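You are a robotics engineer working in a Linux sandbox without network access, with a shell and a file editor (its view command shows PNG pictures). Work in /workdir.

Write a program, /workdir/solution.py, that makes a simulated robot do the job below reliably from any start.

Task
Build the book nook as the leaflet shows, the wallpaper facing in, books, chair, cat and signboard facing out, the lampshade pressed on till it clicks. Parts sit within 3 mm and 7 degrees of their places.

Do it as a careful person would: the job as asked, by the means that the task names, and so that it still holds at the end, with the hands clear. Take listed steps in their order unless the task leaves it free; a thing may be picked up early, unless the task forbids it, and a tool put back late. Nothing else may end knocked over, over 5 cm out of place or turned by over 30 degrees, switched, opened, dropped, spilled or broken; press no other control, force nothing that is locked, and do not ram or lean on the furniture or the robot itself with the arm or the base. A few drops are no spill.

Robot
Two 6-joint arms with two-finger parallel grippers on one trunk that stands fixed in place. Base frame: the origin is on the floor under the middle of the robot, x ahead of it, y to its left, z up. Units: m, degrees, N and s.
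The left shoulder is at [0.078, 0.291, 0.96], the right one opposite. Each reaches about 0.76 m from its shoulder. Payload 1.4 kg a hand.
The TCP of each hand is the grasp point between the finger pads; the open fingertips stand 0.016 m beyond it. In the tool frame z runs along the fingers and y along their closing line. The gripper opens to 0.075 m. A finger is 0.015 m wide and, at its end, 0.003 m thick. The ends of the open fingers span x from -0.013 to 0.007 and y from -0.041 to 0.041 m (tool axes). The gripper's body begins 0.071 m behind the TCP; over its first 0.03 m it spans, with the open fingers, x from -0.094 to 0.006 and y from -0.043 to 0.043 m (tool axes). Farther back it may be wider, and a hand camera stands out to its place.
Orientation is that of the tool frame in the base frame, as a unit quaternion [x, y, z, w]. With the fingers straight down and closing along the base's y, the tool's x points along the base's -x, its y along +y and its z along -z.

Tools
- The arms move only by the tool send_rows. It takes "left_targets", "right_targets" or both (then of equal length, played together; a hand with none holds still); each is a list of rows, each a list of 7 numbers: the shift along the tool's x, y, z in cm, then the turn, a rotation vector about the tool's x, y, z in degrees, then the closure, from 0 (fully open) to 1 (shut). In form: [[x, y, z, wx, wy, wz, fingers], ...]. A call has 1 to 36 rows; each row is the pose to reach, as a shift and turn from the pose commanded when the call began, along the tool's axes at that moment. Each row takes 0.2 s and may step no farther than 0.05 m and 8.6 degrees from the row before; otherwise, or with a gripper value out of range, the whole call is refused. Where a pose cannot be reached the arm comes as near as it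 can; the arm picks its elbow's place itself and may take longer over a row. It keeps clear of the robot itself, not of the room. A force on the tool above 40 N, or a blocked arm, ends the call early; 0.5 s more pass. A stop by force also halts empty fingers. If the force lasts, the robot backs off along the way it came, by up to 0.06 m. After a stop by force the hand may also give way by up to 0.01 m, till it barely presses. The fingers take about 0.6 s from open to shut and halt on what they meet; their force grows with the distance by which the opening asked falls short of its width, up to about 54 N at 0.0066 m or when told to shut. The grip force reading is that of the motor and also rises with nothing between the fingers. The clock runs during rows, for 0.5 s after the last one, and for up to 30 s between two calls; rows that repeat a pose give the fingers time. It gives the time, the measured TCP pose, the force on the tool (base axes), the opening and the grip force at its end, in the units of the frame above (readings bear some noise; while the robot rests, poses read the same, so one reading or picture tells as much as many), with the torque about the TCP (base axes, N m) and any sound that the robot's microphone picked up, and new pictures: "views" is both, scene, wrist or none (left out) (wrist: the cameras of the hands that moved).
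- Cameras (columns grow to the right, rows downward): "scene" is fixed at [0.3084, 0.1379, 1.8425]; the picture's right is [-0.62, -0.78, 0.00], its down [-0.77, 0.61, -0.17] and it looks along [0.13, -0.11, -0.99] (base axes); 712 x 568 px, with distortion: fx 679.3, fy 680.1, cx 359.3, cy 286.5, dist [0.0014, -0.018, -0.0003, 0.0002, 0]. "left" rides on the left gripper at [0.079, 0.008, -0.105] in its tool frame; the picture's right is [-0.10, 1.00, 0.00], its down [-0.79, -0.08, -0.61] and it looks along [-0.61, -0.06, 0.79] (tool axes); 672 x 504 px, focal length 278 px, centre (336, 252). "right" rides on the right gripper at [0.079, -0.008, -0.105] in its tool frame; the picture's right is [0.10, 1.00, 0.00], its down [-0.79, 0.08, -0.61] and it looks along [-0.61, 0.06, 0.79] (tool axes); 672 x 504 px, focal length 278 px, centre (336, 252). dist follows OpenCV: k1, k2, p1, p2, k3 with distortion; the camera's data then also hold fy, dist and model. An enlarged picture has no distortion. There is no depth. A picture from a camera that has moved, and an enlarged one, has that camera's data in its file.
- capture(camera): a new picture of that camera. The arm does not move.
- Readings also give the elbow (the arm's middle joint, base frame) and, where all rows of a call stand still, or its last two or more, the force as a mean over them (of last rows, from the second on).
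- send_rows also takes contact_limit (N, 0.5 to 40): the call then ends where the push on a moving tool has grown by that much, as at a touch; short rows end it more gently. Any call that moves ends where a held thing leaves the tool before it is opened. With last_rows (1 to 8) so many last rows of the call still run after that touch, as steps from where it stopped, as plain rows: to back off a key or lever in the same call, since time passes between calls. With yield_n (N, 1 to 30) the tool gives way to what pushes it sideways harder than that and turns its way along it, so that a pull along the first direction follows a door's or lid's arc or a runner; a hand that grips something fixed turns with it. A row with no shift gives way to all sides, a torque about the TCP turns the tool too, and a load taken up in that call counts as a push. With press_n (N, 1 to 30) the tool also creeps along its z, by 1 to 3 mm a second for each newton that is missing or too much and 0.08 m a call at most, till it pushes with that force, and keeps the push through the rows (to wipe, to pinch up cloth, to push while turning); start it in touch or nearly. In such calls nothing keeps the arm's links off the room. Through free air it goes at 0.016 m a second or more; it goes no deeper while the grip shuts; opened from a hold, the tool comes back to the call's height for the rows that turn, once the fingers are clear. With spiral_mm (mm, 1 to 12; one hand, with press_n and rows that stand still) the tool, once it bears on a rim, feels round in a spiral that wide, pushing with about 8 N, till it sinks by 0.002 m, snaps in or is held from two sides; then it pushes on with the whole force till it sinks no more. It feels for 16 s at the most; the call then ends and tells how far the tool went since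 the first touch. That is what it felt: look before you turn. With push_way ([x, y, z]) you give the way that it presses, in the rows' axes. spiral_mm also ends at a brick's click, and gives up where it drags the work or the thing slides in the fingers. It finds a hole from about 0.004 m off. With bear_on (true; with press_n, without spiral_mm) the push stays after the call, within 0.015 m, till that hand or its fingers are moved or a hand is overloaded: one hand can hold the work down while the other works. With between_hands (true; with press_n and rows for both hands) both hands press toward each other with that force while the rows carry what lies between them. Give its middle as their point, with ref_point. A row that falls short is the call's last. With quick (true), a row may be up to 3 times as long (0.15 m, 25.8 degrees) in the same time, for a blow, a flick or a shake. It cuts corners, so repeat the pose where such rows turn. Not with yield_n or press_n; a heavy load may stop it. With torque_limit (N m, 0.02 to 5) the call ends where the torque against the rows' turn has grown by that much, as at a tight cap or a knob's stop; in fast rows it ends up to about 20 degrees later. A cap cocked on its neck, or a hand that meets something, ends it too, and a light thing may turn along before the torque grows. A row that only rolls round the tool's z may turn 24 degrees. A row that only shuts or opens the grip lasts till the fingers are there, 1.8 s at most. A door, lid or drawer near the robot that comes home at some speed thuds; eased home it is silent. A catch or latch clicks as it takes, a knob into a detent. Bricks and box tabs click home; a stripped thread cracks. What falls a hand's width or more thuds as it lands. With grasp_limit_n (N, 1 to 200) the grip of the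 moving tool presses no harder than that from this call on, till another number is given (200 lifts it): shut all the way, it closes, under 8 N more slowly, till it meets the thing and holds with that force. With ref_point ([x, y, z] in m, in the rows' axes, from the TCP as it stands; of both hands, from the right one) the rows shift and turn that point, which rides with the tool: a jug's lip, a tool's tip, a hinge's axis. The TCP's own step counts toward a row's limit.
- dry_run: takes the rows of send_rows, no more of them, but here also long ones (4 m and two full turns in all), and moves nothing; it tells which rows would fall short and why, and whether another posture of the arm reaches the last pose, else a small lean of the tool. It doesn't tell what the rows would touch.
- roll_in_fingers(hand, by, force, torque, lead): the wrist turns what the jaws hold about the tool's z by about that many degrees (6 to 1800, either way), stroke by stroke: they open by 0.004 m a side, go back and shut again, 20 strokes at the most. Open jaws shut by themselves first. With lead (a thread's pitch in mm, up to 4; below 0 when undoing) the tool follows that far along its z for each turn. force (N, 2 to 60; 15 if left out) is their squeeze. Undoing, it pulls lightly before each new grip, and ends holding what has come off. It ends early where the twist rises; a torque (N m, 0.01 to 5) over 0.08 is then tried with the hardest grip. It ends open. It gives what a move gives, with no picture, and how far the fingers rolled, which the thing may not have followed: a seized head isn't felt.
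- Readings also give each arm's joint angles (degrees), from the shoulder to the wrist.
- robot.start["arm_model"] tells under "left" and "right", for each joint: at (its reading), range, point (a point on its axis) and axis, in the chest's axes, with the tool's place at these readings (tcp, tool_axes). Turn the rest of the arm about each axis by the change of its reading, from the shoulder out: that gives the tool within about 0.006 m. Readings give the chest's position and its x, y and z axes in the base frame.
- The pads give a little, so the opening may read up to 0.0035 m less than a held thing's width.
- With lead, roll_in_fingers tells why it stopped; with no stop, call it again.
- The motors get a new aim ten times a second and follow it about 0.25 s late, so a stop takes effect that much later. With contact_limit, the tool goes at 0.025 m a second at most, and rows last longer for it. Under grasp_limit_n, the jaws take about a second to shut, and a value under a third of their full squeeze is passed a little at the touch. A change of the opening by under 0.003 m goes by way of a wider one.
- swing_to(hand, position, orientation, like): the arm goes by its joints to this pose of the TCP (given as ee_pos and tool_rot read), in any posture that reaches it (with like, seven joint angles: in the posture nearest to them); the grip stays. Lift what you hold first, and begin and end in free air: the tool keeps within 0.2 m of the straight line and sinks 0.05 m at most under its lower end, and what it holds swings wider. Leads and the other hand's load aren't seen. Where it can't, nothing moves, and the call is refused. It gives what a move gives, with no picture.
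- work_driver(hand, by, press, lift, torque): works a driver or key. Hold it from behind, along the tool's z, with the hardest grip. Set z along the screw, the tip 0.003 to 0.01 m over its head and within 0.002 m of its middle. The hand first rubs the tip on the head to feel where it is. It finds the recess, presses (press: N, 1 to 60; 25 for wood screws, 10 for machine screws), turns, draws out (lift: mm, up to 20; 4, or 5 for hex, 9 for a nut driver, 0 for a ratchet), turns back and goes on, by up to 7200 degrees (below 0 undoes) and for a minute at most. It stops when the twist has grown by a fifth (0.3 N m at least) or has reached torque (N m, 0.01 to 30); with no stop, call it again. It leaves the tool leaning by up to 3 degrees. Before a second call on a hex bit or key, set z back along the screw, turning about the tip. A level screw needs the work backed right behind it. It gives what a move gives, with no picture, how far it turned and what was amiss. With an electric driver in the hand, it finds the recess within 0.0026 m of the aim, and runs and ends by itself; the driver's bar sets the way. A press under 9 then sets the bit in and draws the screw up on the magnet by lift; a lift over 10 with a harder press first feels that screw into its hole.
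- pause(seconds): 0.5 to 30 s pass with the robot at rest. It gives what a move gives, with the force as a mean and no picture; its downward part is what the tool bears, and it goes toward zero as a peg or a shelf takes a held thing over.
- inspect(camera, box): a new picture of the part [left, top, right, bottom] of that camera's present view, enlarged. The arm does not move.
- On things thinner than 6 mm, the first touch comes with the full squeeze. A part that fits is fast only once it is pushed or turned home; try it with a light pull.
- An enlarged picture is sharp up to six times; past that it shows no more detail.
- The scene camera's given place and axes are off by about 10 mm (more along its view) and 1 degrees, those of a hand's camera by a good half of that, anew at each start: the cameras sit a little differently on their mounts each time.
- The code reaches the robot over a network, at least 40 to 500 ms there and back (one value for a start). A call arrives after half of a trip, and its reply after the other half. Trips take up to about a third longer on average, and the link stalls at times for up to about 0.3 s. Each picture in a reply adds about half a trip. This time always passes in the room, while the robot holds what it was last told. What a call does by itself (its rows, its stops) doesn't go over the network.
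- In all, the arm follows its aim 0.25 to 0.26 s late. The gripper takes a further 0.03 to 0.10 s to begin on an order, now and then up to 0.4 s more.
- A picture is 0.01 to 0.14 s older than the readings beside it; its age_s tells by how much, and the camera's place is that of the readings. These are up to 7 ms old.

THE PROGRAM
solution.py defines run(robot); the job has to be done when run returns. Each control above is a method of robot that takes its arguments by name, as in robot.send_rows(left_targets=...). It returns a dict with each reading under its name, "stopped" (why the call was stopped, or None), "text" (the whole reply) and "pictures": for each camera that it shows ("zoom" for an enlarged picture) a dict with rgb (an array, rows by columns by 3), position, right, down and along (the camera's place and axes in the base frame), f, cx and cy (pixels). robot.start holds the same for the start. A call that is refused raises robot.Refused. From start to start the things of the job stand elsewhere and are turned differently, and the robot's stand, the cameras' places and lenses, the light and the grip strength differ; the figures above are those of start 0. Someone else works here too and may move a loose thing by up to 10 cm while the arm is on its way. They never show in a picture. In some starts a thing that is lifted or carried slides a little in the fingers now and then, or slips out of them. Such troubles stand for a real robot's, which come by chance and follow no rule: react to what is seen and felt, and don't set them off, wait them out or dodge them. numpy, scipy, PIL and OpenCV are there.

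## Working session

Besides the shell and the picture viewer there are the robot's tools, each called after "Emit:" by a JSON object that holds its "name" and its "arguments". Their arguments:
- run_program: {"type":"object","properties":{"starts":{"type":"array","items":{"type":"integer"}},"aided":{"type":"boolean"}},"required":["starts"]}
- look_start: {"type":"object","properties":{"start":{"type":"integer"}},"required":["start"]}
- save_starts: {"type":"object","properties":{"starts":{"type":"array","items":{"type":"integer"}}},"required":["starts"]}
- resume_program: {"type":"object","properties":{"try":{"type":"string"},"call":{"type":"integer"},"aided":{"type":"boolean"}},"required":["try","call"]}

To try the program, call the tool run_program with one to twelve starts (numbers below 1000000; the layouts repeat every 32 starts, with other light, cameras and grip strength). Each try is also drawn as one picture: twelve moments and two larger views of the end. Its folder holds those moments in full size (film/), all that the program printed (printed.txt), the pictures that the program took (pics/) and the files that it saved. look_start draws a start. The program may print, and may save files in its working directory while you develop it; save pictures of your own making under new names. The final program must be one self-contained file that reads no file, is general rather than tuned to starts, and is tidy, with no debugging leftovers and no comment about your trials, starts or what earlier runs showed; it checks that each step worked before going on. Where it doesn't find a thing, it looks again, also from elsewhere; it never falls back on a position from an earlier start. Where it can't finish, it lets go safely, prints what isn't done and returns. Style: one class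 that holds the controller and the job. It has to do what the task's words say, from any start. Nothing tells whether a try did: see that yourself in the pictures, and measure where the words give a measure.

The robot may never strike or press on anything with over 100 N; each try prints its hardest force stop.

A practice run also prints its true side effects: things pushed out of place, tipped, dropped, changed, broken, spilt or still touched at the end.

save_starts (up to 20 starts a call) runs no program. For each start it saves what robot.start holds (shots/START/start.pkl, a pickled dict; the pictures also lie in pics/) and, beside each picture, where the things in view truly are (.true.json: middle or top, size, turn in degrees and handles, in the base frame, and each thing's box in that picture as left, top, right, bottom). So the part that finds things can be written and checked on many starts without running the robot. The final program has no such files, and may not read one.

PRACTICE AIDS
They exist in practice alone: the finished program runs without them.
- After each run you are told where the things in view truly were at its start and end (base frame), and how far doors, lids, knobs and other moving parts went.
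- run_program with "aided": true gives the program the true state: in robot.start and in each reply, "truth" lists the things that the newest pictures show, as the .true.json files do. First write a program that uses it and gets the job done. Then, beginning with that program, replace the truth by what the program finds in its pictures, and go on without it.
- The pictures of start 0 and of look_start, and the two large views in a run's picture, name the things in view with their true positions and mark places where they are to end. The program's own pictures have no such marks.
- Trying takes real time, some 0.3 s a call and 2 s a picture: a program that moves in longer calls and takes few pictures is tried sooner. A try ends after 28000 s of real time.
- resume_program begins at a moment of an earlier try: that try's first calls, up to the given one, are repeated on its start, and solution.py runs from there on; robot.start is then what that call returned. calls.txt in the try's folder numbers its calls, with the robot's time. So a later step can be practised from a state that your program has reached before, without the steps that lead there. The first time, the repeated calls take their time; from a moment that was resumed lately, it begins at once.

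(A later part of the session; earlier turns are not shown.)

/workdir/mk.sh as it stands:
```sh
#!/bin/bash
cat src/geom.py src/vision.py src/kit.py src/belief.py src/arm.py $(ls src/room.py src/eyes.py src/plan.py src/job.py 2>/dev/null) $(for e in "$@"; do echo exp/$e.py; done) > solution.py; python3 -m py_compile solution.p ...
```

```bash
cd /workdir; cat src/kit.py
```

```text
# ---------------------------------------------------------------- the kit, in mm; the front of a part is its -y

TABLE_Z = 0.74
PLY, SLOT, TAB, PEG, BOARD, SHELF = 4.9, 5.4, 9.0, 4.5, 15.0, 30.0
MAT, OAK, BIRCH, CHAR, CUT = (125, 150, 120), (210, 155, 87), (215, 175, 118), (38, 30, 22), (85, 65, 50)
BRASS, WALNUT, OCHRE, BLACK = (115, 95, 25), (82, 60, 43), (160, 115, 42), (30, 30, 30)
FLOOR_PEGS = [(-56, 43), (-20, 43), (56, 42), (10, 14), (30, 14), (-28, -8), (20, -28)]


def peg(x, y, z, paint=(190, 150, 100)):
    return lathe([(2.5, z), (2.5, z + 2.4), (1.9, z + 3.8), (0.8, z + PEG)], paint, (x, y), 12)


def coat(ground, axis, side, *areas, rest=None):
    """Paint with convex areas of other colours on the faces that look to this side of an axis."""
    def paint(points, normals):
        colour = np.tile(np.array(ground, float), (len(points), 1))
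        flat = np.delete(points, axis, axis=1)
        for line, shade in areas:
            way, to = np.diff(line, axis=0), flat[:, None] - line[:-1]
            colour[(way[:, 0] * to[..., 1] >= way[:, 1] * to[..., 0]).all(1)] = shade
        away = normals[:, axis] * side < 0.5
        colour[away] = ground if rest is None else rest(normals[away])
        return colour
    return paint


def plywood(ground=(150, 115, 70), *areas):
    return coat(ground, 1, -1, *areas, rest=lambda n: np.where(n[:, 1:2] > 0.5, (150, 115, 70), CUT))


def plate(outline, paint):
    return Solid([(x, y, z) for x, z in outline for y in (-PLY / 2, PLY / 2)], paint)


def mirrored(outline):
    return [(side * x, z) for x, z in outline for side in (-1, 1)]


def tab(x, width, z=0.0, length=-TAB):
    end = z + length
    half = [(width / 2, z), (width / 2, end - math.copysign(1.3, length)), (width / 2 - 1.3, end)]
    return plate(np.array(mirrored(half)) + (x, 0), plywood())


def rounded(width, low, high, radius):
    corners = ((1, high - radius), (-1, high - radius), (-1, low + radius), (1, low + radius))
    line = [(side * (width / 2 - radius) + radius * math.cos(a), z + radius * math.sin(a))
            for k, (side, z) in enumerate(corners) for a in (k + np.arange(5) / 4) * math.pi / 2]
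    return np.array(line + line[:1])


def cushion(xs, ys, zs, radius=3.1):
    a = np.radians([0, 30, 60, 90])
    ways = np.array([(math.cos(u) * math.cos(v), math.sin(u) * math.cos(v), math.sin(v)) for u in a for v in a])
    return Solid(np.concatenate([(x, y, z) + radius * (ways - 1) * (i, j, k) for x, i in zip(xs, (-1, 1))
                                 for y, j in zip(ys, (-1, 1)) for z, k in zip(zs, (-1, 1))]), OCHRE)


def tube(path, radius, paint):
    ball = radius * unit(np.array([way for way in np.ndindex(3, 3, 3) if way != (1, 1, 1)]) - 1.0)
    return [Solid(np.r_[ball + (a[0], 0, a[1]), ball + (b[0], 0, b[1])], paint) for a, b in zip(path, path[1:])]


def board(length, width, colour, areas=(), pegs=()):
    """A floor plate or rack: a dark cut edge over a paler base."""
    xs, ys = (-length / 2, length / 2), (-width / 2, width / 2)
    top = box(xs, ys, (-10, 0), coat(colour, 2, 1, *areas, rest=lambda n: CHAR))
    solids = [top, box(xs, ys, (-BOARD, -10), UNKNOWN, False)] + [peg(x, y, 0) for x, y in pegs]
    return Shape(solids, *([marks([line for line, _ in areas], 2, 0, 1)] if areas else []))


def floor_shape():
    red = (187, 76, 61)
    rug = [(ellipse(7, -10, 46 - inset, 36 - inset), colour) for inset, colour in
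           ((0, red), (4.1, (245, 220, 160)), (5.8, red), (9.5, (85, 105, 105)), (12.4, red))]
    slots = [(x, 60, 20.9, SLOT) for x in (-40, 40)] + [(x, y, SLOT, 20.9) for x in (-75, 75) for y in (-35, 35)]
    slots += [(-50, -46, 16.9, SLOT), (20, -60, 12.9, SLOT), (56, -60, 12.9, SLOT)]
    return board(170, 140, OAK, rug + [(rectangle(*slot), CHAR) for slot in slots], FLOOR_PEGS)


def shelf_shape(colour, pegs):
    books = rectangle(0, 17.05, 51, 19.9)
    case = box((-28, 28), (-9.95, 9.95), (0, SHELF), coat(colour, 1, -1, (books, UNKNOWN)))
    return Shape([case] + [peg(x, 0, SHELF) for x in pegs], marks([books], 1, -9.95, -1))


def turned(colour, *profiles, top=None, sides=24):
    return Shape([lathe(profile, colour, sides=sides) for profile in profiles] + ([top] if top else []))


def chair_shape():
    return Shape([box((-18.1, 18.1), (-15, 15), (0, 5.5), (60, 42, 30)), cushion((-17, 17), (8.2, 16.1), (5.5, 42)),
                  cushion((-12.1, 12.1), (-16, 9.2), (5.5, 16)), cushion((-19.1, -12.1), (-15, 12.3), (5.5, 25.2)),
                  cushion((12.1, 19.1), (-15, 12.3), (5.5, 25.2))])


def plant_shape():
    return Shape([lathe([(6.75, 0), (8.4, 11.2), (7.5, 11.9)], (105, 60, 38)),
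                  lathe([(6, 12), (8.3, 15.6), (8.3, 19.1), (7.2, 21.2), (3.5, 24.3)], (80, 120, 60), sides=16)])


def teapot_shape():
    china = (185, 188, 172)
    belly = lathe([(6.8, 0), (8.45, 5), (8, 9.9), (5, 13.5), (2, 16.1)], china)
    return Shape([belly] + tube([(-7, 4), (-11.8, 5), (-11.8, 11), (-6, 12)], 1, china)
                 + tube([(7, 5), (11, 7), (12.7, 12.2)], 1.3, china))


def wall_shape(width, tabs, paper, frame, inner, top_tabs=(-45, 45)):
    areas = [(rectangle(0, 17, width + 2, 36), (65, 45, 25)), frame, inner]
    solids = [plate(rectangle(0, 60, width, 120), plywood(paper, *areas))]
    solids += [tab(x, 20) for x in (-tabs, tabs)] + [tab(x, 14, 120, 8) for x in top_tabs]
    return Shape(solids, marks([[(-width / 2, 35), (width / 2, 35)], frame[0], inner[0]], 1, -PLY / 2, -1))


def sign_shape():
    ink, lines = (38, 32, 42), [rounded(96 - 2 * inset, inset, 26 - inset, 4.2 - inset / 2) for inset in (1.45, 2.5)]
    face = plate(rounded(96, 0, 26, 4.2), plywood(ink, (lines[0], (130, 110, 70)), (lines[1], ink)))
    return Shape([face, tab(0, 30)], marks(lines, 1, -PLY / 2, -1))


def railing_shape():
    paint = plywood((125, 102, 65))
    bars = [(0, 2.6, 56, 5.2), (0, 23.6, 56, 5)] + [(x, 13.15, 5, 15.9) for x in (-13, 0, 13)]
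    bars += [(x, 13.15, 4.5, 15.9) for x in (-25.75, 25.75)]
    return Shape([plate(rectangle(*bar), paint) for bar in bars] + [tab(x, 12) for x in (-18, 18)])


def cat_shape():
    belly = np.maximum(ellipse(0, 8, 5.1, 9), (-9, 0))
    paint = plywood((150, 92, 35), (belly, (150, 138, 112)))
    body = mirrored([(11.9, 0), (13.5, 8.2), (12.9, 13.9), (10.5, 20), (6.2, 24.5)])
    head = mirrored([(6.2, 24.5), (8.3, 27), (8.9, 29.8), (8.2, 35.9), (3.2, 37.3)])
    ears = [[(8.2 * side, 35.9), (8 * side, 41.9), (3.2 * side, 37.3)] for side in (-1, 1)]
    return Shape([plate(outline, paint) for outline in [body, head] + ears] + [tab(0, 16)],
                 marks([belly[np.r_[-10:0, 1:43]]], 1, -PLY / 2, -1))


def beam_shape():
    slots = [rectangle(x, 0, 5.5, 15.2) for x in (-75, 75)] + [rectangle(0, 0, 31, 5.5)]
    paint = coat((125, 90, 70), 2, 1, *[(slot, UNKNOWN) for slot in slots], rest=lambda n: (60, 42, 32))
    return Shape([box((-85, 85), (-12, 12), (0, 8.8), paint)], marks(slots, 2, 8.8, 1))


def leaflet_shape():
    card = [(x, y + back, z) for x in (-210, 210) for y, z in ((0, 0), (148.5, 257.2)) for back in (0, 2)]
    prop = [(x, y, z) for x in (-208, 208) for y, z in ((5, 0), (175, 0), (150, 250))]
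    return Shape([Solid(card, (215, 215, 195)), Solid(prop, UNKNOWN, False)])


PAD, TIP = np.array([-1.5, 0, 11]) * MM, np.array([3.5, 0, 15.5]) * MM
FINGER_END = np.array([[6.5, 0, 16], [-6, 0, 16]]) * MM
LEANS = (-22.5, -15, -7.5, 0, 7.5, 15, 22.5, 30, 37.5, 43, 47, 50, 53)
DETOUR = 7.0
ALONG, ACROSS, AROUND = (0, 180), (90, 270), range(0, 360, 15)
LIFT = (np.eye(4), shift(z=28 * MM))


def slanted(side, across, height, slant, swing=0.0):
    """A plate off its seat toward one side and leaning that way, with the ends of its tabs at this place."""
    return (shift(0, side * across * MM, (height - TAB) * MM) @ turn(2, swing * RAD) @ turn(0, -side * slant * RAD)
            @ shift(z=TAB * MM))


def grips(point, width, headings=AROUND, skews=(0,), pad=PAD, extra=0.0):
    """Ways to take a part at a point where it is this wide. A skewed hand turns the part as it shuts."""
    return [SimpleNamespace(point=np.array(point) * MM, width=width * MM, heading=heading, skew=skew, pad=pad,
                            cost=extra) for heading in headings for skew in skews]


def peg_grips():
    pairs = [(np.array(a), np.array(b)) for a, b in itertools.combinations(FLOOR_PEGS, 2) if 30 < math.dist(a, b) < 55]
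    return [grip for a, b in pairs for grip in grips((*(a + b) / 2, 0), math.dist(a, b) + 5,
            math.atan2(*(b - a)[::-1]) / RAD + np.array(ACROSS), pad=TIP, extra=np.linalg.norm(a + b) / 80)]


class Kind:
    """A thing of the kit: its shape, the hand's poses to hold it, and its seat (x, y, z, turn) on the floor plate.

    Symmetry is how many of its turns look the same, 0 for a round part. Depth is how far it sinks into its seat.
    Holds of one family leave the part in the hand in the same way.
    """

    def __init__(self, name, shape, ways=(), seat=(0, 0, 0, 0), on=(), symmetry=1, depth=PEG):
        self.name, self.shape, self.on, self.symmetry, self.depth = name, shape, on, symmetry, depth * MM
        self.seat = upright(*np.array(seat[:3]) * MM, seat[3] * RAD)
        self.turns = np.array([turn(2, a * RAD) for a in range(0, 360, 360 // symmetry if symmetry else 15)])
        self.cloud, self.outward = shape_cloud(shape), 1 if name.endswith("wall") else -1
        self.way_in = LIFT + ((slanted(self.outward, 4, 6, 6),) if depth == TAB else ())
        self.grips, holds, families, spans, costs = [], [], [], [], []
        for grip, lean in itertools.product(ways, LEANS):
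            hold = tool_pose(grip.point, (grip.heading + grip.skew) * RAD, lean * RAD) @ shift(*-grip.pad)
            hold[2, 3] += max(0, min(1.5 * MM, grip.point[2]) - apply(hold, FINGER_END)[:, 2].min())
            self.grips.append(grip)
            holds.append(hold)
            costs.append(grip.cost + ((lean - 12) / 25) ** 2)
            families.append((*grip.point, grip.width, lean, grip.heading % (360 / symmetry) if symmetry else 0))
            x, y, z = apply(inv(hold), self.cloud).T
            between = (x < 10 * MM) & (x > 0.9 * np.minimum(z, 0) - 24 * MM)
            spans.append(round(2 * np.abs(y[between]).max(), 3) if grip.skew else grip.width)
        self.holds, self.spans, self.costs = np.array(holds), np.array(spans), np.array(costs)
        self.skews = np.array([abs(grip.skew) / 8 for grip in self.grips])
        self.square = self.skews == 0
        self.coarse = self.square & np.array([grip.heading % 30 != 15 for grip in self.grips], bool)
        self.families = np.unique(np.array(families), axis=0, return_inverse=True)[1].ravel() if ways else None

    def by_family(self, costs):
        """The least of the holds' costs in each family, along the last axis."""
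        order = np.argsort(self.families, kind="stable")
        return np.minimum.reduceat(costs[..., order], np.flatnonzero(np.diff(self.families[order], prepend=-1)), -1)


def kit():
    """The leaflet, the two racks, the floor plate and then the parts in the leaflet's order."""
    skews = (0, -13, 13, -26, 26)
    shelf = grips((0, 0, 21), 20, ALONG, skews) + grips((0, 0, 21), 56, ACROSS, skews, extra=0.3)
    chair = grips((0, 0, 17), 38.2, ACROSS, skews) + grips((0, 0, 12), 32, ALONG, skews, extra=1)
    wall = [grip for x in (0, -25, 25) for grip in grips((x, 0, 107), PLY, ALONG, extra=abs(x) / 50)]
    lamp = turned(BRASS, [(9.8, 0), (9.8, 5.4), (4.45, 9)], [(4.45, 9), (4.45, 29.7)],
                  [(4.45, 29.7), (5.95, 34), (5.95, 47.5), (4.45, 52)], [(4.45, 52), (4.45, 62)],
                  top=peg(0, 0, 62, BRASS))
    shade = turned((205, 185, 135), [(13.7, 0), (13.3, 5), (9.2, 19.1)], sides=32)
    stool = turned((52, 98, 90), [(9.1, 0), (10.5, 12), (8, 15)])
    leg = turned(WALNUT, [(9.9, 0), (9.9, 5.6), (4.45, 9.1)], [(4.45, 9.1), (4.45, 11.3)],
                 [(4.45, 11.3), (6.5, 13.7), (6.5, 24)], top=peg(0, 0, 24))
    disc = turned((195, 155, 100), [(16.2, 0), (17, 8.6)], top=peg(0, 0, 8.6), sides=32)
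    window = wall_shape(144, 40, (125, 115, 85), (rectangle(33, 77, 46, 62), (40, 30, 22)),
                        (rectangle(33, 77, 40.4, 56.4), (80, 100, 115)), ())
    picture = wall_shape(125, 35, (35, 70, 45), (rectangle(-6.5, 78.8, 40, 42.5), (130, 85, 30)),
                         (rectangle(-6.5, 78.8, 34.6, 37.1), (130, 120, 95)))
    clock = wall_shape(125, 35, (115, 48, 36), (ellipse(0, 82, 16, 16), (45, 35, 25)),
                       (ellipse(0, 82, 13.6, 13.6), (170, 170, 145)))
    beam, side_walls = (beam_shape(), grips((0, 0, 7), 24, ALONG)), ("picture wall", "clock wall")
    teapot = grips((0, 0, 9), 16.9, [heading for heading in AROUND if not 50 < heading % 180 < 130])
    return [
        Kind("leaflet", leaflet_shape()),
        Kind("wall rack", board(160, 120, BIRCH)),
        Kind("small rack", board(260, 50, BIRCH)),
        Kind("floor", floor_shape(), peg_grips()),
        Kind("red shelf", shelf_shape((130, 52, 45), (-18, 18)), shelf, (-38, 43, 0, 0)),
        Kind("green shelf", shelf_shape((52, 92, 56), (-18, 18)), shelf, (-38, 43, SHELF, 0), ["red shelf"]),
        Kind("blue shelf", shelf_shape((48, 66, 102), (0,)), shelf, (-38, 43, 2 * SHELF, 0), ["green shelf"]),
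        Kind("pot plant", plant_shape(), grips((0, 0, 13), 17), (-38, 43, 3 * SHELF, 0), ["blue shelf"], 0),
        Kind("lamp stand", lamp, grips((0, 0, 40), 11.9), (56, 42, 0, 0), symmetry=0),
        Kind("lampshade", shade, grips((0, 0, 6), 27), (56, 42, 62, 0), ["lamp stand"], 0),
        Kind("armchair", chair_shape(), chair, (20, 14, 0, 0)),
        Kind("footstool", stool, grips((0, 0, 11), 21), (20, -28, 0, 0), symmetry=0),
        Kind("table leg", leg, grips((0, 0, 19), 13), (-28, -8, 0, 0), symmetry=0),
        Kind("table disc", disc, grips((0, 0, 7), 34), (-28, -8, 24, 0), ["table leg"], 0),
        Kind("teapot", teapot_shape(), teapot, (-28, -8, 32.6, 0), ["table disc"]),
        Kind("railing", railing_shape(), grips((0, 0, 18), PLY, ALONG), (38, -60, 0, 0), depth=TAB),
        Kind("cat", cat_shape(), grips((0, 0, 24), PLY, ALONG), (-50, -46, 0, 0), depth=TAB),
        Kind("window wall", window, wall, (0, 60, 0, 0), depth=TAB),
        Kind("picture wall", picture, wall, (-75, 0, 0, 90), depth=TAB),
        Kind("clock wall", clock, wall + grips((0, 0, 107), PLY, ALONG, skews[1:], extra=2 * DETOUR), (75, 0, 0, -90), depth=TAB),
        Kind("back beam", *beam, (0, 45, 120, 0), side_walls, 2, 8),
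        Kind("front beam", *beam, (0, -45, 120, 0), side_walls, 2, 8),
        Kind("signboard", sign_shape(), grips((0, 0, 16), PLY, ALONG), (0, -45, 128.8, 0), ["front beam"], depth=TAB),
    ]


RACKED = {"clock wall": ("wall rack", 0, -42), "picture wall": ("wall rack", 0, 0), "window wall": ("wall rack", 0, 42),
          "signboard": ("small rack", -70, 0), "railing": ("small rack", 35.5, 0), "cat": ("small rack", 107.5, 0)}
BACKDROP = Body(Shape([box((-200, 1400), (-1000, 1200), (600, 660), MAT, False)]), np.eye(4))
ROBOT_STAND = Body(Shape([box((-100, 175), (-430, 430), (700, 850), UNKNOWN, False)]
                         + [lathe([(102, 850), (102, 1250)], UNKNOWN, (60, y), 12, False) for y in (-300, 300)]), np.eye(4))
```

```bash
cd /workdir; cat src/room.py; cat src/arm.py
```

```text
# ---------------------------------------------------------------- free room and ways through it

MARGINS = np.array([1.5, 3, 5, 8, 12, 19, 30]) * MM
CELL, MAP_CORNER, MAP_SIZE = 1.5 * MM, np.array([0.05, -0.78]), (680, 1100)


def grid(*ranges, pitch=8.0):
    """Points on the outside of a box, given in mm."""
    ticks = [np.linspace(a, b, int(math.ceil((b - a) / pitch)) + 1) for a, b in ranges]
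    points = np.stack(np.meshgrid(*ticks), -1).reshape(-1, 3)
    return points[((points == points.min(0)) | (points == points.max(0))).any(1)] * MM


@functools.lru_cache(64)
def finger_cloud(gap):
    slices = []
    for z in np.r_[16:-10:-4, -12:-52:-7]:
        back, thick = np.interp(-z, (-16, 0, 40, 50), (-6, -18, -60, -95)), np.interp(-z, (-16, 10, 50), (3, 7.5, 24))
        slices.append(grid((back, 7), (gap / MM / 2, gap / MM / 2 + thick), (z, z), pitch=5 if z > -10 else 9))
    return np.concatenate([part * (1, side, 1) for part in slices for side in (-1, 1)])


@functools.lru_cache(64)
def palm_cloud(gap):
    wide, around = gap / MM / 2 + 28, np.arange(40) * math.pi / 20
    wrist = [np.c_[r * np.cos(around) - 44, r * np.sin(around), np.full(40, z)] * MM
             for r, z in ((30, -110), (45, -137), (80, -140), (70, -195))]
    return np.concatenate([grid((-97, 7), (-wide, wide), (-50, -50), pitch=9), grid((-97, 7), (-48, 48), (-88, -62), pitch=13),
                           grid((7, 67), (-10, 10), (-122, -108), pitch=14),
                           grid((67, 95), (-22, 22), (-122, -99), pitch=10), *wrist])


class Room:
    """Maps of how high the things reach, each grown by one of the margins."""

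    def __init__(self, bodies, ground=0.0):
        pieces = [apply(body.pose, solid.points) for body in bodies for solid in body.shape.solids]
        pieces = [(points[:, 2].max(), cv2.convexHull(np.int32(np.round((points[:, 1::-1] - MAP_CORNER[::-1]) / CELL * 8))))
                  for points in pieces if points[:, 2].max() > ground]
        self.maps = np.empty((len(MARGINS), *MAP_SIZE), np.int16)
        for heights, margin in zip(self.maps, MARGINS):
            heights[:] = round((ground + margin) * 1e4)
            for top, outline in sorted(pieces, key=lambda piece: piece[0]):
                cv2.fillConvexPoly(heights, outline, round((top + margin) * 1e4), shift=3)
                cv2.polylines(heights, [outline], True, round((top + margin) * 1e4), round(2 * margin / CELL), shift=3)

    def lift(self, poses, cloud, levels):
        """By how much each pose must rise for these points, carried by it, to keep the margin of this number."""
        result, levels = np.zeros(len(poses)), np.broadcast_to(levels, len(poses)).astype(np.int32)
        for first in range(0, len(poses), 60):
            some = slice(first, first + 60)
            rows = np.float32(poses[some, :3].transpose(1, 0, 2))
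            x, y, z = rows.reshape(-1, 4).dot(np.float32(np.c_[cloud, np.ones(len(cloud))].T)).reshape(3, -1, len(cloud))
            i, j = (np.clip((v - corner) / CELL + 0.5, 0, size - 1).astype(np.int32)
                    for v, corner, size in zip((x, y), MAP_CORNER.tolist(), MAP_SIZE))
            tops = self.maps.ravel()[(levels[some, None] * MAP_SIZE[0] + i) * MAP_SIZE[1] + j]
            result[some] = (tops * np.float32(1e-4) - z).max(1)
        return result

    def clearance(self, poses, cloud):
        """For each pose, the widest margin by which these points keep clear."""
        kept = np.zeros(len(poses), int)
        for step in (4, 2, 1):
            kept += step * (self.lift(poses, cloud, kept + step - 1) < 0)
        return np.r_[0, MARGINS][kept]

    def in_sight(self, eyes, points, short=8 * MM):
        """Whether the lines from the eyes are free up to a little short of the points."""
        eyes, points = np.broadcast_arrays(eyes, points)
        lines = np.zeros((len(eyes), 4, 4))
        lines[:, :3, 3] = points + short * unit(eyes - points)
        lines[:, :3, 0] = eyes - lines[:, :3, 3]
        return self.lift(lines, np.outer(np.linspace(0, 1, 50) ** 2, (1, 0, 0)), 0) < 0


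def poses_of(states):
    """Tool poses from rows of x, y, z, heading and lean."""
    x, y, z, heading, lean = np.moveaxis(np.asarray(states, float), -1, 0)
    ch, sh, cl, sl, none = np.cos(heading), np.sin(heading), np.cos(lean), np.sin(lean), 0 * x
    rows = [(-ch * cl, -sh, ch * sl, x), (-sh * cl, ch, sh * sl, y), (-sl, none, -cl, z), (none, none, none, none + 1)]
    return np.stack([np.stack(row, -1) for row in rows], -2)


def state_of(T, arm):
    """The reverse, with the heading counted the way that this arm's wrist can turn."""
    azimuth = math.atan2(*(T[1::-1, 3] - arm.base[1::-1]))
    return np.r_[T[:3, 3], azimuth + wrap(math.atan2(-T[0, 1], T[1, 1]) - azimuth), math.atan2(-T[2, 0], -T[2, 2])]


LEVEL_SCALE = np.array([1, 1, 0, 0.12, 0.2])


def arch(along, heights):
    """The lowest bow that stays above these heights."""
    points = np.r_[np.c_[along, heights], [(along[0], -1), (along[-1], -1)]]
    top = np.sort([k for k in ConvexHull(points).vertices if k < len(along)])
    return np.interp(along, along[top], heights[top])


def find_way(arm, room, cloud, start, goal):
    """States of the tool, one for each row, on a way that keeps well clear of all things; None if there is none."""
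    ends, random = np.array([start, goal]), np.random.default_rng(0)
    own = room.clearance(poses_of(ends), cloud)
    _, own_joints, own_stretch = arm.solve(poses_of(ends))

    def length(a, b):
        return np.linalg.norm((b - a) * LEVEL_SCALE, axis=-1)

    def reachable(states):
        _, joints, stretch = arm.solve(poses_of(states))
        return (joints > min(3 * RAD, own_joints.min() - 0.5 * RAD)) & (stretch > min(4 * MM, own_stretch.min() - MM))

    def raised(states, margin):
        wanted = np.minimum(margin, (own + 0.5 * length(states[:, None], ends)).min(1))
        levels = np.maximum(np.searchsorted(MARGINS, wanted + 1e-6) - 1, 0)
        return states + np.outer(np.maximum(room.lift(poses_of(states), cloud, levels), 0), (0, 0, 1, 0, 0))

    def course(a, b, margin):
        states = np.linspace(a, b, int(length(a, b) / (0.7 * margin)) + 2)
        out = np.array([a, b])[:, :2] - arm.base[:2]
        radius, azimuth = (np.linspace(*pair, len(states)) for pair in (np.hypot(*out.T), np.arctan2(*out.T[::-1])))
        states[:, :2] = arm.base[:2] + radius[:, None] * np.c_[np.cos(azimuth), np.sin(azimuth)]
        states = raised(states, margin)
        along = np.cumsum(np.r_[0, length(states[:-1], states[1:]) + 1e-6])
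        states[:, 2] = arch(along, states[:, 2])
        return states if reachable(states).all() else None

    steps = [(far * math.cos(end[3] + a), far * math.sin(end[3] + a), 0, 0, 0) + end for end in ends
             for a in np.arange(8) * math.pi / 4 for far in (0.05, 0.11, 0.18)]
    between = start + random.random((150, 1)) * (goal - start)
    between[:, :2] += (arm.base[:2] - between[:, :2]) * random.uniform(-0.3, 0.55, (150, 1))
    between += random.normal(size=(150, 5)) * (0.04, 0.04, 0, 0.3, 0.25)
    for margin in MARGINS[:1:-1]:
        legs = [course(start, goal, margin)]
        if legs[0] is None:
            nodes = raised(np.r_[steps, between], margin)
            nodes = nodes[reachable(nodes)]
            nodes = nodes[np.argsort(length(start, nodes) + length(nodes, goal))]
            legs = join(nodes, ends, functools.partial(course, margin=margin), length)
        if legs:
            return paced(np.concatenate([[start], *legs, [goal]]), margin)
    return None


def join(nodes, ends, course, length):
    """Legs from one end to the other by way of one node, or else of two."""
    firsts, lasts = [], []
    for node in nodes:
        first, last = course(ends[0], node), course(node, ends[1])
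        if first is not None and last is not None:
            return [first, last]
        firsts += [] if first is None else [first]
        lasts += [] if last is None else [last]
    pairs = sorted(itertools.product(firsts, lasts),
                   key=lambda pair: sum(length(*leg) for leg in itertools.pairwise((ends[0], pair[0][-1], pair[1][0], ends[1]))))
    for first, last in pairs[:250]:
        middle = course(first[-1], last[0])
        if middle is not None:
            return [first, middle, last]
    return None


def paced(states, margin):
    """One state for each row: slow at the ends, at sharp corners and where there is little room."""
    steps = np.diff(states, axis=0) * (1, 1, 1, 0.27, 0.27)
    keep = np.linalg.norm(steps, axis=1) > 1e-5
    states, steps = states[np.r_[True, keep]], steps[keep]
    along = np.cumsum(np.r_[0, np.linalg.norm(steps, axis=1)])
    straight = np.r_[-1, (unit(steps[1:]) * unit(steps[:-1])).sum(1), -1][:len(along)]
    limits, rows = np.interp(straight, (0, 1), (5 * MM, 12 * MM + 0.8 * margin)), [0.0]
    while rows[-1] < along[-1]:
        rows.append(rows[-1] + min(np.sqrt(limits ** 2 + 9 * MM * np.abs(along - rows[-1])).min(), 12 * MM + 0.8 * margin))
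    rows = np.array(rows[1:] or [1.0]) * along[-1] / max(rows[-1], 1e-9)
    return np.stack([np.interp(rows, along, column) for column in states.T], -1)


def ramp(value, least, plenty):
    """A cost that is 0 where there is plenty, 2 at the least that will do and endless below."""
    return np.where(value < least, np.inf, 2 * (np.maximum(plenty - value, 0) / (plenty - least)) ** 2)


def reach_costs(arm, places, holds, path=LIFT):
    """How hard it is for an arm to take a thing at these places, and with these holds, through the poses of a path."""
    costs = []
    for step in path:
        q, joints, stretch = arm.solve(places @ step @ holds)
        costs.append(ramp(joints, 4 * RAD, 14 * RAD) + ramp(stretch, 3 * MM, 30 * MM)
                     + 0.3 * np.abs(q[..., 4]) + 0.15 * np.abs(q[..., 5]))
    return np.max(costs, 0)


def room_costs(arm, tools, gaps, others, *gripped):
    """How hard it is to have the hand at these poses, and by how much the fingers keep clear of the other bodies."""
    room, whole = Room(others), Room(others + list(gripped), TABLE_Z)
    fingers, palm = np.zeros(len(tools)), np.zeros(len(tools))
    for gap in np.unique(gaps):
        fingers[gaps == gap] = room.clearance(shift(z=4 * MM) @ tools[gaps == gap], finger_cloud(gap))
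        palm[gaps == gap] = whole.clearance(tools[gaps == gap], palm_cloud(gap))
    seen = room.in_sight((tools @ arm.mount)[:, :3, 3], tools[:, :3, 3])
    return 2 * ramp(fingers, 1.4 * MM, 9 * MM) + 1.5 * ramp(palm, 2.9 * MM, 14 * MM) + 2.0 * ~seen, fingers


def drag_costs(start, goals):
    """How hard it is to draw a rack to these poses by a wall in it, which gives way to a pull along its length."""
    x, y, *_, angle = np.array([to_vector(inv(start) @ goal) for goal in goals]).T
    along = np.maximum(np.abs(x), np.abs(x * np.cos(angle) + y * np.sin(angle)))
    return ramp(-along / np.linalg.norm([x, y, 0.09 * angle + 1e-9], axis=0), -0.65, -0.3)


def corners_at(poses, shape):
    return np.einsum("nij,kj->nki", poses[:, :3, :3], shape.corners) + poses[:, None, :3, 3]


def around(at, xs, ys, angles):
    """Poses that are shifted and turned from this one, by millimetres and degrees."""
    return np.array([shift(x * MM, y * MM) @ at @ turn(2, angle * RAD) for x in xs for y in ys for angle in angles])


def footprint(*bodies):
    return cv2.convexHull(np.float32(np.concatenate([apply(body.pose, body.shape.corners)[:, :2] for body in bodies])))[:, 0]


def distance_between(one, two):
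    """The widest gap along any side of two convex outlines; it is below 0 where they overlap."""
    gaps = []
    for a, b in ((one, two), (two, one)):
        normals = unit((np.roll(a, -1, 0) - a)[:, ::-1] * (1, -1))
        gaps.append(((b @ normals.T).min(0) - (a @ normals.T).max(0)).max())
    return max(gaps)


# ---------------------------------------------------------------- the arms

SHOULDER, UPPER, FOREARM, FOREARM_RISE, WRIST = 0.02, 0.264, 0.245, 0.06, 0.0737
HAND = np.array([0.044, 0, 0.1666])
OPEN = 0.075
STIFFNESS = np.array([80, 80, 80, 10, 10, 10])
ROW = np.array([100, 100, 100, 1 / RAD, 1 / RAD, 1 / RAD])


def eased(count):
    """Shares of a way that begins and ends slowly."""
    shares = np.arange(1, count + 1) / count
    return shares - 0.45 * np.sin(2 * math.pi * shares) / (2 * math.pi)


def finger_shape(gap):
    """The two fingers as the hand's camera sees them, in the tool frame."""
    levels = [(16, -5.6, -0.4, 2.2), (-9.5, -27.3, 0.2, 6.9), (-42, -59.6, 2.9, 20.2)]
    rings = [np.array([(x, gap / MM / 2 + y, z) for x in (back, 6.5) for y in ys]) for z, back, *ys in levels]
    shape = Shape([Solid(np.r_[a, b] * (1, side, 1), BLACK) for side in (-1, 1) for a, b in zip(rings, rings[1:])])
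    real = shape.edges[:, :2, 2].max(1) - np.minimum(shape.edges[:, :2, 2].min(1), 0) > 5 * MM
    shape.edges, shape.crease = shape.edges[real], np.zeros(real.sum(), bool)
    return shape


PALM = Shape([box((-97, 8), (-66, 66), (-88, -43), BLACK, False),
              lathe([(30, -197), (30, -88)], UNKNOWN, (-44, 0), 8, False),
              box((-125, -15), (-30, 30), (-197, -137), UNKNOWN, False)])


class Arm:
    """What is known of an arm: its kinematics, its readings, the pose it was told and the pose it is believed to have."""

    def __init__(self, start, side, belief):
        self.side, self.belief = side, belief
        left = side == "left"
        self.signs = np.array([-1, 1, 1, 1, -1, -1.0]) if left else np.ones(6)
        self.base = np.array([0.06, 0.3 if left else -0.3, 0.96])
        ends = np.array(start["arm_model"][side]["range"]).T
        self.limits = np.sort([self.own_angles(end) for end in ends], axis=0)
        self.keys = [side + " joints", side + " slop"]
        self.eye_keys = self.keys + [side + " eye"]
        self.forget()
        self.angles = self.own_angles(start[side + "_joint angles"])
        self.slack, self.closure, self.load, self.held_gap = np.zeros(3), 0.0, None, 0.0
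        self.hitch, self.adrift, self.snapped = None, False, False
        self.rest = np.array([0.045, 0.535, 1.02, 94 * RAD, 0.05]) * ((1, 1, 1, 1, 1) if left else (1, -1, 1, -1, 1))
        self.lag, self.friction = np.zeros(6), np.array([0.2, 0.55, 0.55, 0.35, 0.2, 0.2]) * RAD
        self.note(start)
        self.aim, self.lens, self.balance = self.forward(self.angles), View(start["pictures"][side]), None
        self.mount = inv(self.aim) @ self.lens.given

    def forget(self):
        """Back to what is known beforehand of the joints' offsets, sag and backlash and of the camera's mount."""
        self.belief.reset(self.side + " joints", np.r_[np.full(6, 2 * RAD), np.full(3, 0.03), np.full(3, 0.15 * RAD),
                                                       np.full(3, 0.5 * MM)])
        self.belief.reset(self.side + " slop", np.full(6, 0.12 * RAD))
        self.belief.reset(self.side + " eye", spread(6, 6, 0.6, 0.6))

    def own_angles(self, reading):
        return (np.array(reading)[[0, 1, 3, 4, 5, 6]] - (0, 0, 0, 0, 90, 0)) * RAD * self.signs

    def forward(self, q):
        pitches = np.cumsum(q[1:4])
        s, c = np.sin(pitches), np.cos(pitches)
        out = SHOULDER + UPPER * s[0] + FOREARM * s[1] - FOREARM_RISE * c[1] + WRIST * s[2]
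        up = UPPER * c[0] + FOREARM * c[1] + FOREARM_RISE * s[1] + WRIST * c[2]
        T = turn(2, q[0]) @ turn(1, pitches[2]) @ turn(0, q[4]) @ turn(2, q[5])
        T[:3, 3] = self.base + (out * math.cos(q[0]), out * math.sin(q[0]), up) + T[:3, :3] @ HAND
        return T

    def solve(self, poses):
        """Joint angles for one or many poses, and the room that is left: to the joints' ends and to full stretch."""
        R = poses[..., :3, :3]
        wrist = poses[..., :3, 3] - R @ HAND - self.base
        azimuth = np.arctan2(wrist[..., 1], wrist[..., 0])
        c, s = np.cos(azimuth)[..., None], np.sin(azimuth)[..., None]
        out, side = c * R[..., 0, :] + s * R[..., 1, :], c * R[..., 1, :] - s * R[..., 0, :]
        pitch = np.arctan2(out[..., 2], R[..., 2, 2]) % (2 * math.pi)
        r = np.hypot(wrist[..., 0], wrist[..., 1]) - SHOULDER - WRIST * np.sin(pitch)
        h = wrist[..., 2] - WRIST * np.cos(pitch)
        lower = math.hypot(FOREARM, FOREARM_RISE)
        bend = np.arccos(np.clip((r * r + h * h - UPPER ** 2 - lower ** 2) / (2 * UPPER * lower), -1, 1))
        shoulder = np.arctan2(r, h) - np.arctan2(lower * np.sin(bend), UPPER + lower * np.cos(bend))
        elbow = bend + math.atan2(FOREARM_RISE, FOREARM)
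        q = np.stack([azimuth, shoulder, elbow, pitch - shoulder - elbow, -np.arcsin(np.clip(side[..., 2], -1, 1)),
                      np.arctan2(side[..., 0], side[..., 1])], -1)
        return q, np.minimum(q - self.limits[0], self.limits[1] - q).min(-1), UPPER + lower - np.hypot(r, h)

    def error(self, q):
        """How far the links stand from the motors' readings, by the joints' offsets and their sag."""
        values = self.belief[self.side + " joints"]
        fore = q[..., 1] + q[..., 2]
        wrist = 0.1 * np.sin(fore + q[..., 3])
        elbow = wrist + 1.6 * (FOREARM * np.sin(fore) - FOREARM_RISE * np.cos(fore))
        none = np.zeros_like(fore)
        sag = np.stack([none, elbow + 0.69 * np.sin(q[..., 1]), elbow, wrist, none, none], -1)
        return values[:6] + sag * np.r_[0, values[6:9], 0, 0]

    @property
    def pose(self):
        values = self.belief[self.side + " joints"]
        q = self.angles + self.error(self.angles) + self.belief[self.side + " slop"]
        q[[0, 4, 5]] += values[9:12] * self.slack
        T = self.forward(q)
        T[:3, 3] += values[12:]
        return T

    @property
    def camera(self):
        return self.pose @ self.mount @ from_vector(self.belief[self.side + " eye"])

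    @property
    def bodies(self):
        at = self.pose
        return [Body(finger_shape(self.gap), at), Body(PALM, at)]

    def motor_angles(self, poses):
        """The readings at which the tool will truly have these poses, if it goes there from where it is."""
        values, slop = self.belief[self.side + " joints"], self.belief[self.side + " slop"]
        q = self.solve(shift(*-values[12:]) @ poses)[0]
        q = q - self.error(q - self.error(q))
        q -= slop * np.exp(-np.abs(q - self.angles) / (2 * RAD))
        step = (q - self.angles)[..., [0, 4, 5]] - values[9:12] * self.slack
        q[..., [0, 4, 5]] -= values[9:12] * np.clip(self.slack + step / (0.1 * RAD), -1, 1)
        return q

    def note(self, reply):
        """Takes the readings of a reply."""
        self.gap = reply[self.side + "_finger_gap"]
        self.snapped |= any(sound in reply["text"].partition("heard")[2] for sound in ("snap", "click"))
        self.locate(pose(Rotation.from_quat(reply[self.side + "_tool_rot"]).as_matrix(), reply[self.side + "_ee_pos"]))

    def locate(self, tool):
        """Takes the tool's pose as the motors read it."""
        angles = self.solve(tool)[0]
        step, self.angles = angles - self.angles, angles
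        self.slack = np.clip(self.slack + step[[0, 4, 5]] / (0.1 * RAD), -1, 1)
        kept = np.exp(-np.abs(step) / (2 * RAD) - min(0.1, np.abs(step).max() / (2 * RAD)))
        self.belief.fade(self.side + " slop", kept, 0.12 * RAD * np.sqrt(1 - kept ** 2))

    def lead(self, q, coming_from):
        """By how much the joints' aims must lead on the way to these angles, for their friction."""
        return self.lag + self.friction * np.clip((q - coming_from) / (0.12 * RAD), -1, 1)

    def bend(self, q, force, point):
        """By how much more they must lead to push with this force, at a point given in the tool's frame."""
        slope = [(apply(self.forward(q + 1e-5 * way), point) - apply(self.forward(q), point)) / 1e-5 for way in np.eye(6)]
        return np.array(slope) @ force / STIFFNESS

    def learn_lag(self, coming_from):
        """After a move through free air, the joints that went far tell how much they trail their aim."""
        way = self.angles - coming_from
        miss = (self.solve(self.aim)[0] - self.angles - self.lag - self.friction * np.sign(way))
        miss = np.where(np.abs(way) > 0.5 * RAD, np.clip(miss, -RAD, RAD), 0)
        self.lag = np.clip(self.lag + 0.2 * miss, -0.8 * RAD, 0.8 * RAD)
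        self.friction = np.clip(self.friction + 0.2 * miss * np.sign(way), 0.1 * RAD, 1.2 * RAD)

    def descent(self, tool, point):
        """A function of the height: the motion up from this pose along which no lifting joint comes to stick.

        To that end the hand pitches a little, about a point that rises straight.
        """
        out = turn(2, self.solve(tool)[0][0])[:3, 0]

        def raised(rate, height):
            return shift(*point + height * UP) @ from_vector(np.r_[0, 0, 0, rate * height * np.cross(UP, out)]) @ shift(*-point)

        rates = np.linspace(-0.2, 0.2, 17) * RAD / MM
        here, aside, *above = self.solve(np.array([np.eye(4), shift(*out * MM)] + [raised(rate, 6 * MM) for rate in rates]) @ tool)[0]
        moving = (np.abs(above - here) / (np.abs(aside - here) + 0.15 * RAD))[:, 1:4].min(1)
        return functools.partial(raised, rates[np.argmax(np.minimum(moving, 2.5) - 3 * np.abs(rates) * MM / RAD)])


class SceneCamera:
    """What is known of the fixed camera."""

    def __init__(self, start, belief):
        self.side, self.belief, self.eye_keys = "scene", belief, ["scene eye"]
        self.lens, self.balance = View(start["pictures"]["scene"]), None
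        self.forget()

    def forget(self):
        self.belief.reset("scene eye", spread(10, 16, 1, 1))

    @property
    def camera(self):
        return self.lens.given @ from_vector(self.belief["scene eye"])
```

```bash
cd /workdir; ./mk.sh dbg e13; cat src/eyes.py; cat src/belief.py
```

```text
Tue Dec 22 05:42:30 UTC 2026


# ---------------------------------------------------------------- looking

def in_line(eye, targets, bodies):
    """The bodies that may stand before or right behind the targets, seen from the eye."""
    def cone(body):
        to = apply(body.pose, (body.shape.low + body.shape.high) / 2) - eye
        radius, distance = np.linalg.norm(body.shape.high - body.shape.low) / 2, np.linalg.norm(to)
        return to / distance, math.asin(radius / distance) if radius < distance else math.pi

    cones = [cone(target) for target in targets]
    return [body for body in bodies for other, wide in [cone(body)]
            if any(math.acos(np.clip(way @ other, -1, 1)) < width + wide + 0.02 for way, width in cones)]


def blur_of(view, bodies, covariance):
    """By how many pixels bodies may stand off their expected place, with this uncertainty of the first."""
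    root, frame = np.linalg.cholesky(covariance), bodies[0].pose
    corners = np.concatenate([apply(inv(frame) @ body.pose, body.shape.corners) for body in bodies])
    pixels = view.project(apply(frame, corners))
    seen = view.inside(pixels, -150) | ~view.inside(pixels, -150).any()
    shifts = [view.project(apply(frame @ from_vector(0.1 * v), corners)) - pixels for v in root.T]
    return float(np.median(10 * np.sqrt(np.square(shifts).sum((0, 2)))[seen]))


def with_model_error(fit, eye, body):
    """A fit's evidence and pull, weakened by what the drawn shape may differ from the real one."""
    size = np.linalg.norm(body.shape.high - body.shape.low) / 2
    sight = apply(inv(body.pose), eye)
    error = np.diag(np.r_[np.full(3, 0.1 * MM), np.full(3, 0.12 * MM / size)] ** 2)
    error[:3, :3] += np.outer(sight, sight) * (0.12 * MM / size) ** 2
    weaken = np.linalg.inv(np.eye(6) + fit.evidence @ error)
    return weaken @ fit.evidence, weaken @ (fit.evidence + fit.prior) @ fit.vector


def mat_balance(rgb):
    """What has to be added to a picture's log colours to give the mat its own colour."""
    level, balance = logs(rgb[::3, ::3]).reshape(-1, 3), np.zeros(3)
    for width in (0.15, 0.1, 0.06):
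        mat = (np.abs(chroma(level + balance) - chroma(logs(MAT))) < width).all(1) & (level.mean(1) > 4)
        if mat.mean() > 0.02:
            balance = logs(MAT) - np.median(level[mat], 0)
    return balance


def likeness(level, paint, width=0.1, sheens=(0, 20, 50)):
    """How well log colours agree with a paint, lit or shaded, with or without a sheen: from 0 to 1."""
    red, green, blue = np.moveaxis(level, -1, 0)
    bright = (red + green + blue) / 3
    variance = width ** 2 + (3.5 * np.exp(-bright)) ** 2
    misses = [((red - green - r + g) ** 2 + (blue - green - b + g) ** 2) / variance
              + (np.maximum(np.abs(bright - (r + g + b) / 3 + 0.2) - 0.55, 0) / 0.25) ** 2
              for r, g, b in [logs(np.add(paint, sheen)) for sheen in sheens]]
    return np.exp(-0.5 * np.min(misses, 0))


class Colours:
    """Judges by the colours in a view whether bodies stand at a place. What known bodies cover says nothing."""

    def __init__(self, view, known):
        self.view, self.level = view, logs(view.smooth) + view.balance
        self.mat = likeness(self.level, MAT, 0.055, (0,))
        covered = np.zeros(self.mat.shape, np.uint8)
        for points in [apply(body.pose, solid.points) for body in known for solid in body.shape.solids]:
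            if ((points - view.eye) @ view.pose[:3, 2]).max() > 0.02:
                outline = cv2.convexHull(np.int32(np.clip(view.project(points), -2e4, 2e4) + 0.5))
                cv2.fillConvexPoly(covered, outline, 1)
                cv2.polylines(covered, [outline], True, 1, 2)
        self.open = np.pad(1 - covered[1:-1, 1:-1], 1).astype(np.float32)
        self.maps = {}

    def agreement(self, paint):
        """A map that is high where the view has this paint; a paint of -1 is the mat, and of 0 any other."""
        if paint not in self.maps:
            like = likeness(self.level, paint) if paint[0] > 0 else 0.6
            self.maps[paint] = (self.open * (self.mat if paint[0] < 0 else (1 - self.mat) * like)).ravel()
        return self.maps[paint]

    def cells(self, points, motions):
        """The numbers of the pixels that show each point after each motion."""
        view = self.view
        rows = np.float32((inv(view.pose) @ motions)[:, :3].transpose(1, 0, 2)).reshape(-1, 4)
        *sides, depth = rows.dot(np.float32(np.c_[points, np.ones(len(points))].T)).reshape(3, len(motions), -1)
        column, row = (np.clip(side / np.maximum(depth, 1e-3) * f + centre + 0.5, 0, size - 1).astype(np.int32)
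                       for side, f, centre, size in zip(sides, view.f.tolist(), view.centre.tolist(), view.size.tolist()))
        return row * int(view.size[0]) + column

    def template(self, bodies, count):
        """Points on the bodies as the view would show them, with their paints, and on a rim of mat around them."""
        points = np.concatenate([apply(body.pose, body.shape.points) for body in bodies])
        rim = 3 * MM + 0.04 * np.ptp(points, axis=0).max()
        pixels = self.view.project(np.concatenate([points + rim * way for way in np.r_[np.eye(3), -np.eye(3)]]))
        pixels = np.clip(pixels, -self.view.size, 2 * self.view.size)
        area = max(cv2.contourArea(cv2.convexHull(np.float32(pixels))), 1)
        ticks = [np.arange(a, b + 1, math.sqrt(area / (4 * count))) for a, b in zip(pixels.min(0), pixels.max(0))]
        rays = self.view.rays(np.stack(np.meshgrid(*ticks), -1).reshape(-1, 2))
        depth, paints, _ = cast(self.view.eye, rays, bodies)
        grown = cast(self.view.eye, rays, bodies, -rim)[0]
        inner, random = np.isfinite(depth), np.random.default_rng(0)
        paints, depth = np.where(inner[:, None], np.nan_to_num(paints), -1), np.where(inner, depth, grown)
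        some = np.concatenate([random.permutation(np.flatnonzero(k))[:count] for k in (inner, np.isfinite(grown) & ~inner)])
        return self.view.eye + rays[some] * depth[some, None], paints[some]

    def scores(self, bodies, motions=np.eye(4)[None], count=130):
        """For each motion of the bodies: how well the view agrees with them, and the share of them in sight."""
        points, paints = self.template(bodies, count)
        cells, inner = self.cells(points, motions), paints[:, 0] >= 0
        agreed, seen = np.zeros(cells.shape, np.float32), self.open.ravel()[cells]
        for paint in np.unique(paints, axis=0):
            same = (paints == paint).all(1)
            agreed[:, same] = self.agreement(tuple(paint))[cells[:, same]]
        body, rim = (agreed[:, k].sum(1) / (0.85 * seen[:, k].sum(1) + 0.15 * k.sum() + 1e-6) for k in (inner, ~inner))
        return body * (0.35 + 0.65 * rim), seen[:, inner].sum(1) / max(inner.sum(), 1)

    def align(self, bodies, at, covariance, tries=400, rounds=5):
        """The score and the pose, near this one, at which the view agrees best with bodies given around the origin."""
        random, mean, root = np.random.default_rng(0), np.zeros(6), np.linalg.cholesky(covariance)
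        weigh = np.linalg.inv(root).T
        for _ in range(rounds):
            there, vectors = at @ from_vector(mean), mean + random.normal(size=(tries, 6)) @ root.T
            scores = self.scores([Body(body.shape, there @ body.pose) for body in bodies],
                                 at @ from_vectors(vectors) @ inv(there), 150)[0]
            best = np.argsort(0.002 * np.square(vectors @ weigh).sum(1) - scores)[:tries // 16]
            mean, root = vectors[best].mean(0), np.linalg.cholesky(np.cov(vectors[best].T) + 0.2 * root @ root.T)
        return scores[best].mean(), at @ from_vector(mean)

    def search(self, bodies, symmetry, mat_outline):
        """The likeliest poses on the table, best first, for bodies that are given around the origin."""
        points = np.concatenate([apply(body.pose, body.shape.points) for body in bodies])
        size, z = np.ptp(points, axis=0)[:2], TABLE_Z - points[:, 2].min()
        pitch = 1.5 * MM + 0.05 * size.min()
        places = np.stack(np.meshgrid(np.arange(0.2, 0.85, pitch), np.arange(-0.65, 0.8, pitch), z), -1).reshape(-1, 3)
        places = places[self.view.inside(self.view.project(places)) & (inside(mat_outline, places) > 4 * MM + 0.2 * size.min())]
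        if not len(places):
            return []
        core = [(x, y, points[:, 2].mean()) for x, y in itertools.product(np.linspace(-0.24, 0.24, 4) * size.min(), repeat=2)]
        filled = (self.open * (1 - self.mat)).ravel()[self.cells(core, from_vectors(places))].mean(1)
        places, rough, fine = places[filled >= min(0.3, filled.max())], [], []
        middle, step = places.mean(0), 15 * RAD if size.max() < 0.1 else 10 * RAD
        for yaw in np.arange(0, 2 * math.pi / symmetry - 1e-6, step) if symmetry else [0]:
            there = [Body(body.shape, upright(*middle, yaw) @ body.pose) for body in bodies]
            scores = self.scores(there, from_vectors(places - middle), 50)[0]
            rough += [(scores[k], places[k], yaw) for k in np.argsort(-scores)[:100]]
        deviations = spread(1.5 * pitch / MM, 0.01, 0.01, 12 if symmetry else 0.01)
        while rough and len(fine) < 4:
            _, place, yaw = max(rough, key=lambda entry: entry[0])
            fine.append(self.align(bodies, upright(*place, yaw), np.diag(deviations ** 2)))
            rough = [entry for entry in rough if math.dist(entry[1], place) > 0.7 * size.min()]
        return sorted(fine, key=lambda entry: -entry[0])


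def outline_of_mat(view):
    """Corners of the mat, as far as the view shows it."""
    mat = np.uint8(likeness(logs(view.smooth) + view.balance, MAT, 0.06, (0,)) > 0.4)
    _, labels, stats, _ = cv2.connectedComponentsWithStats(cv2.morphologyEx(mat, cv2.MORPH_OPEN, np.ones((5, 5))))
    areas = stats[1:, cv2.CC_STAT_AREA]
    pixels = np.argwhere(np.isin(labels, 1 + np.flatnonzero(areas > 0.08 * areas.max())))[:, ::-1]
    return view.on_level(cv2.convexHull(np.float32(pixels))[:, 0], TABLE_Z)[:, :2]


def inside(outline, points):
    """How far points lie inside a convex outline, seen from above."""
    planes = ConvexHull(outline).equations
    return -(points[..., :2] @ planes[:, :2].T + planes[:, 2]).max(-1)


def books_in_front(view, shelf):
    """Whether the books are at a shelf's -y, judged by the long side that the view shows."""
    side = np.sign(apply(inv(shelf), view.eye)[1])
    points = np.stack(np.meshgrid(np.linspace(-22, 22, 60), side * 9.95, np.linspace(10, 22, 7)), -1)[0] * MM
    level = logs(view.sample(view.project(apply(shelf, points))))
    pattern = np.median(np.abs(level[3:] - level[:-3]).mean((0, 2)))
    return (pattern > 0.1) == (side < 0)


# ---------------------------------------------------------------- what is known of the places

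def slight(T):
    """Shift and rotation vector of a pose that is nearly none."""
    return np.array([*T[:3, 3], (T[2, 1] - T[1, 2]) / 2, (T[0, 2] - T[2, 0]) / 2, (T[1, 0] - T[0, 1]) / 2])


def spread(level, height, tilt, yaw):
    """Six deviations from millimetres and degrees."""
    return np.array([level * MM, level * MM, height * MM, tilt * RAD, tilt * RAD, yaw * RAD])


class Belief:
    """One Kalman filter over the errors of the arms, the cameras and the things' poses, in named blocks."""

    def __init__(self):
        self.blocks, self.mean, self.covariance = {}, np.zeros(0), np.zeros((0, 0))

    def __getitem__(self, key):
        return self.mean[self.blocks[key]]

    def reset(self, key, deviations):
        if key not in self.blocks:
            self.blocks[key] = slice(len(self.mean), len(self.mean) + len(deviations))
            self.mean = np.pad(self.mean, (0, len(deviations)))
            self.covariance = np.pad(self.covariance, (0, len(deviations)))
        self.fade(key, np.zeros(len(deviations)), deviations)

    def fade(self, key, kept, deviations, axes=None):
        """Keeps these shares of a block's values and adds new errors of these sizes, along these axes."""
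        block, root = self.blocks[key], (np.eye(len(kept)) if axes is None else axes) * deviations
        self.mean[block] *= kept
        self.covariance[block] *= np.reshape(kept, (-1, 1))
        self.covariance[:, block] *= kept
        self.covariance[block, block] += root @ root.T

    def linear(self, function, keys):
        """A pose that depends on these blocks, and its derivative in its own frame."""
        T = function()
        back, slope = inv(T), np.zeros((6, len(self.mean)))
        for key in set(keys):
            for i in range(self.blocks[key].start, self.blocks[key].stop):
                self.mean[i] += 1e-5
                slope[:, i] = slight(back @ function()) / 1e-5
                self.mean[i] -= 1e-5
        return T, slope

    def variance(self, slope):
        return slope @ self.covariance @ slope.T

    def replace(self, key, slope):
        """Makes a block the error of a pose with this derivative."""
        block, cross, own = self.blocks[key], slope @ self.covariance, self.variance(slope)
        self.mean[block] = 0
        self.covariance[block], self.covariance[:, block] = cross, cross.T
        self.covariance[block, block] = own

    def learn(self, slope, information, pull):
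        """Takes in a measurement, given as its information matrix and that matrix times its value."""
        cross = self.covariance @ slope.T
        gain = cross @ np.linalg.inv(np.eye(len(slope)) + information @ slope @ cross)
        self.mean += gain @ pull
        self.covariance -= gain @ information @ cross.T
        self.covariance = (self.covariance + self.covariance.T) / 2


class Thing:
    """A thing of the kit where it is believed to be: on the table, on another thing or in a hand."""

    def __init__(self, kind, belief):
        self.kind, self.name, self.shape, self.belief = kind, kind.name, kind.shape, belief
        self.parent, self.local, self.seated = None, None, False
        self.mishaps = np.zeros((2, len(kind.holds)))
        belief.reset(self.name, np.ones(6))

    @property
    def known(self):
        return self.local is not None and getattr(self.parent, "known", True)

    @property
    def keys(self):
        return [self.name] + (self.parent.keys if self.parent else [])

    @property
    def relative(self):
        return self.local @ from_vector(self.belief[self.name])

    @property
    def pose(self):
        return self.parent.pose @ self.relative if self.parent else self.relative

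    @property
    def body(self):
        return Body(self.shape, self.pose, self.name)

    def put(self, parent, local, deviations):
        """Starts afresh from a pose in the parent's frame."""
        self.parent, self.local = parent, local
        self.belief.reset(self.name, deviations)

    def hand_over(self, parent):
        """Changes the parent, and keeps the pose and all that is known of it."""
        local, slope = self.belief.linear(lambda: inv(parent.pose) @ self.pose if parent else self.pose,
                                          self.keys + (parent.keys if parent else []))
        self.parent, self.local = parent, local
        self.belief.replace(self.name, slope)

    def loosen(self, deviations, axes=np.eye(3)):
        self.belief.fade(self.name, np.ones(6), deviations, np.kron(np.eye(2), axes))

    def settle(self):
        """Takes the thing to stand on the table, under the place where it is."""
        at = self.pose
        self.put(None, upright(*at[:2, 3], TABLE_Z - self.shape.low[2], yaw_of(at)),
                 spread(2, 0.3, 0.05, 2 if self.kind.symmetry else 0.05))
```

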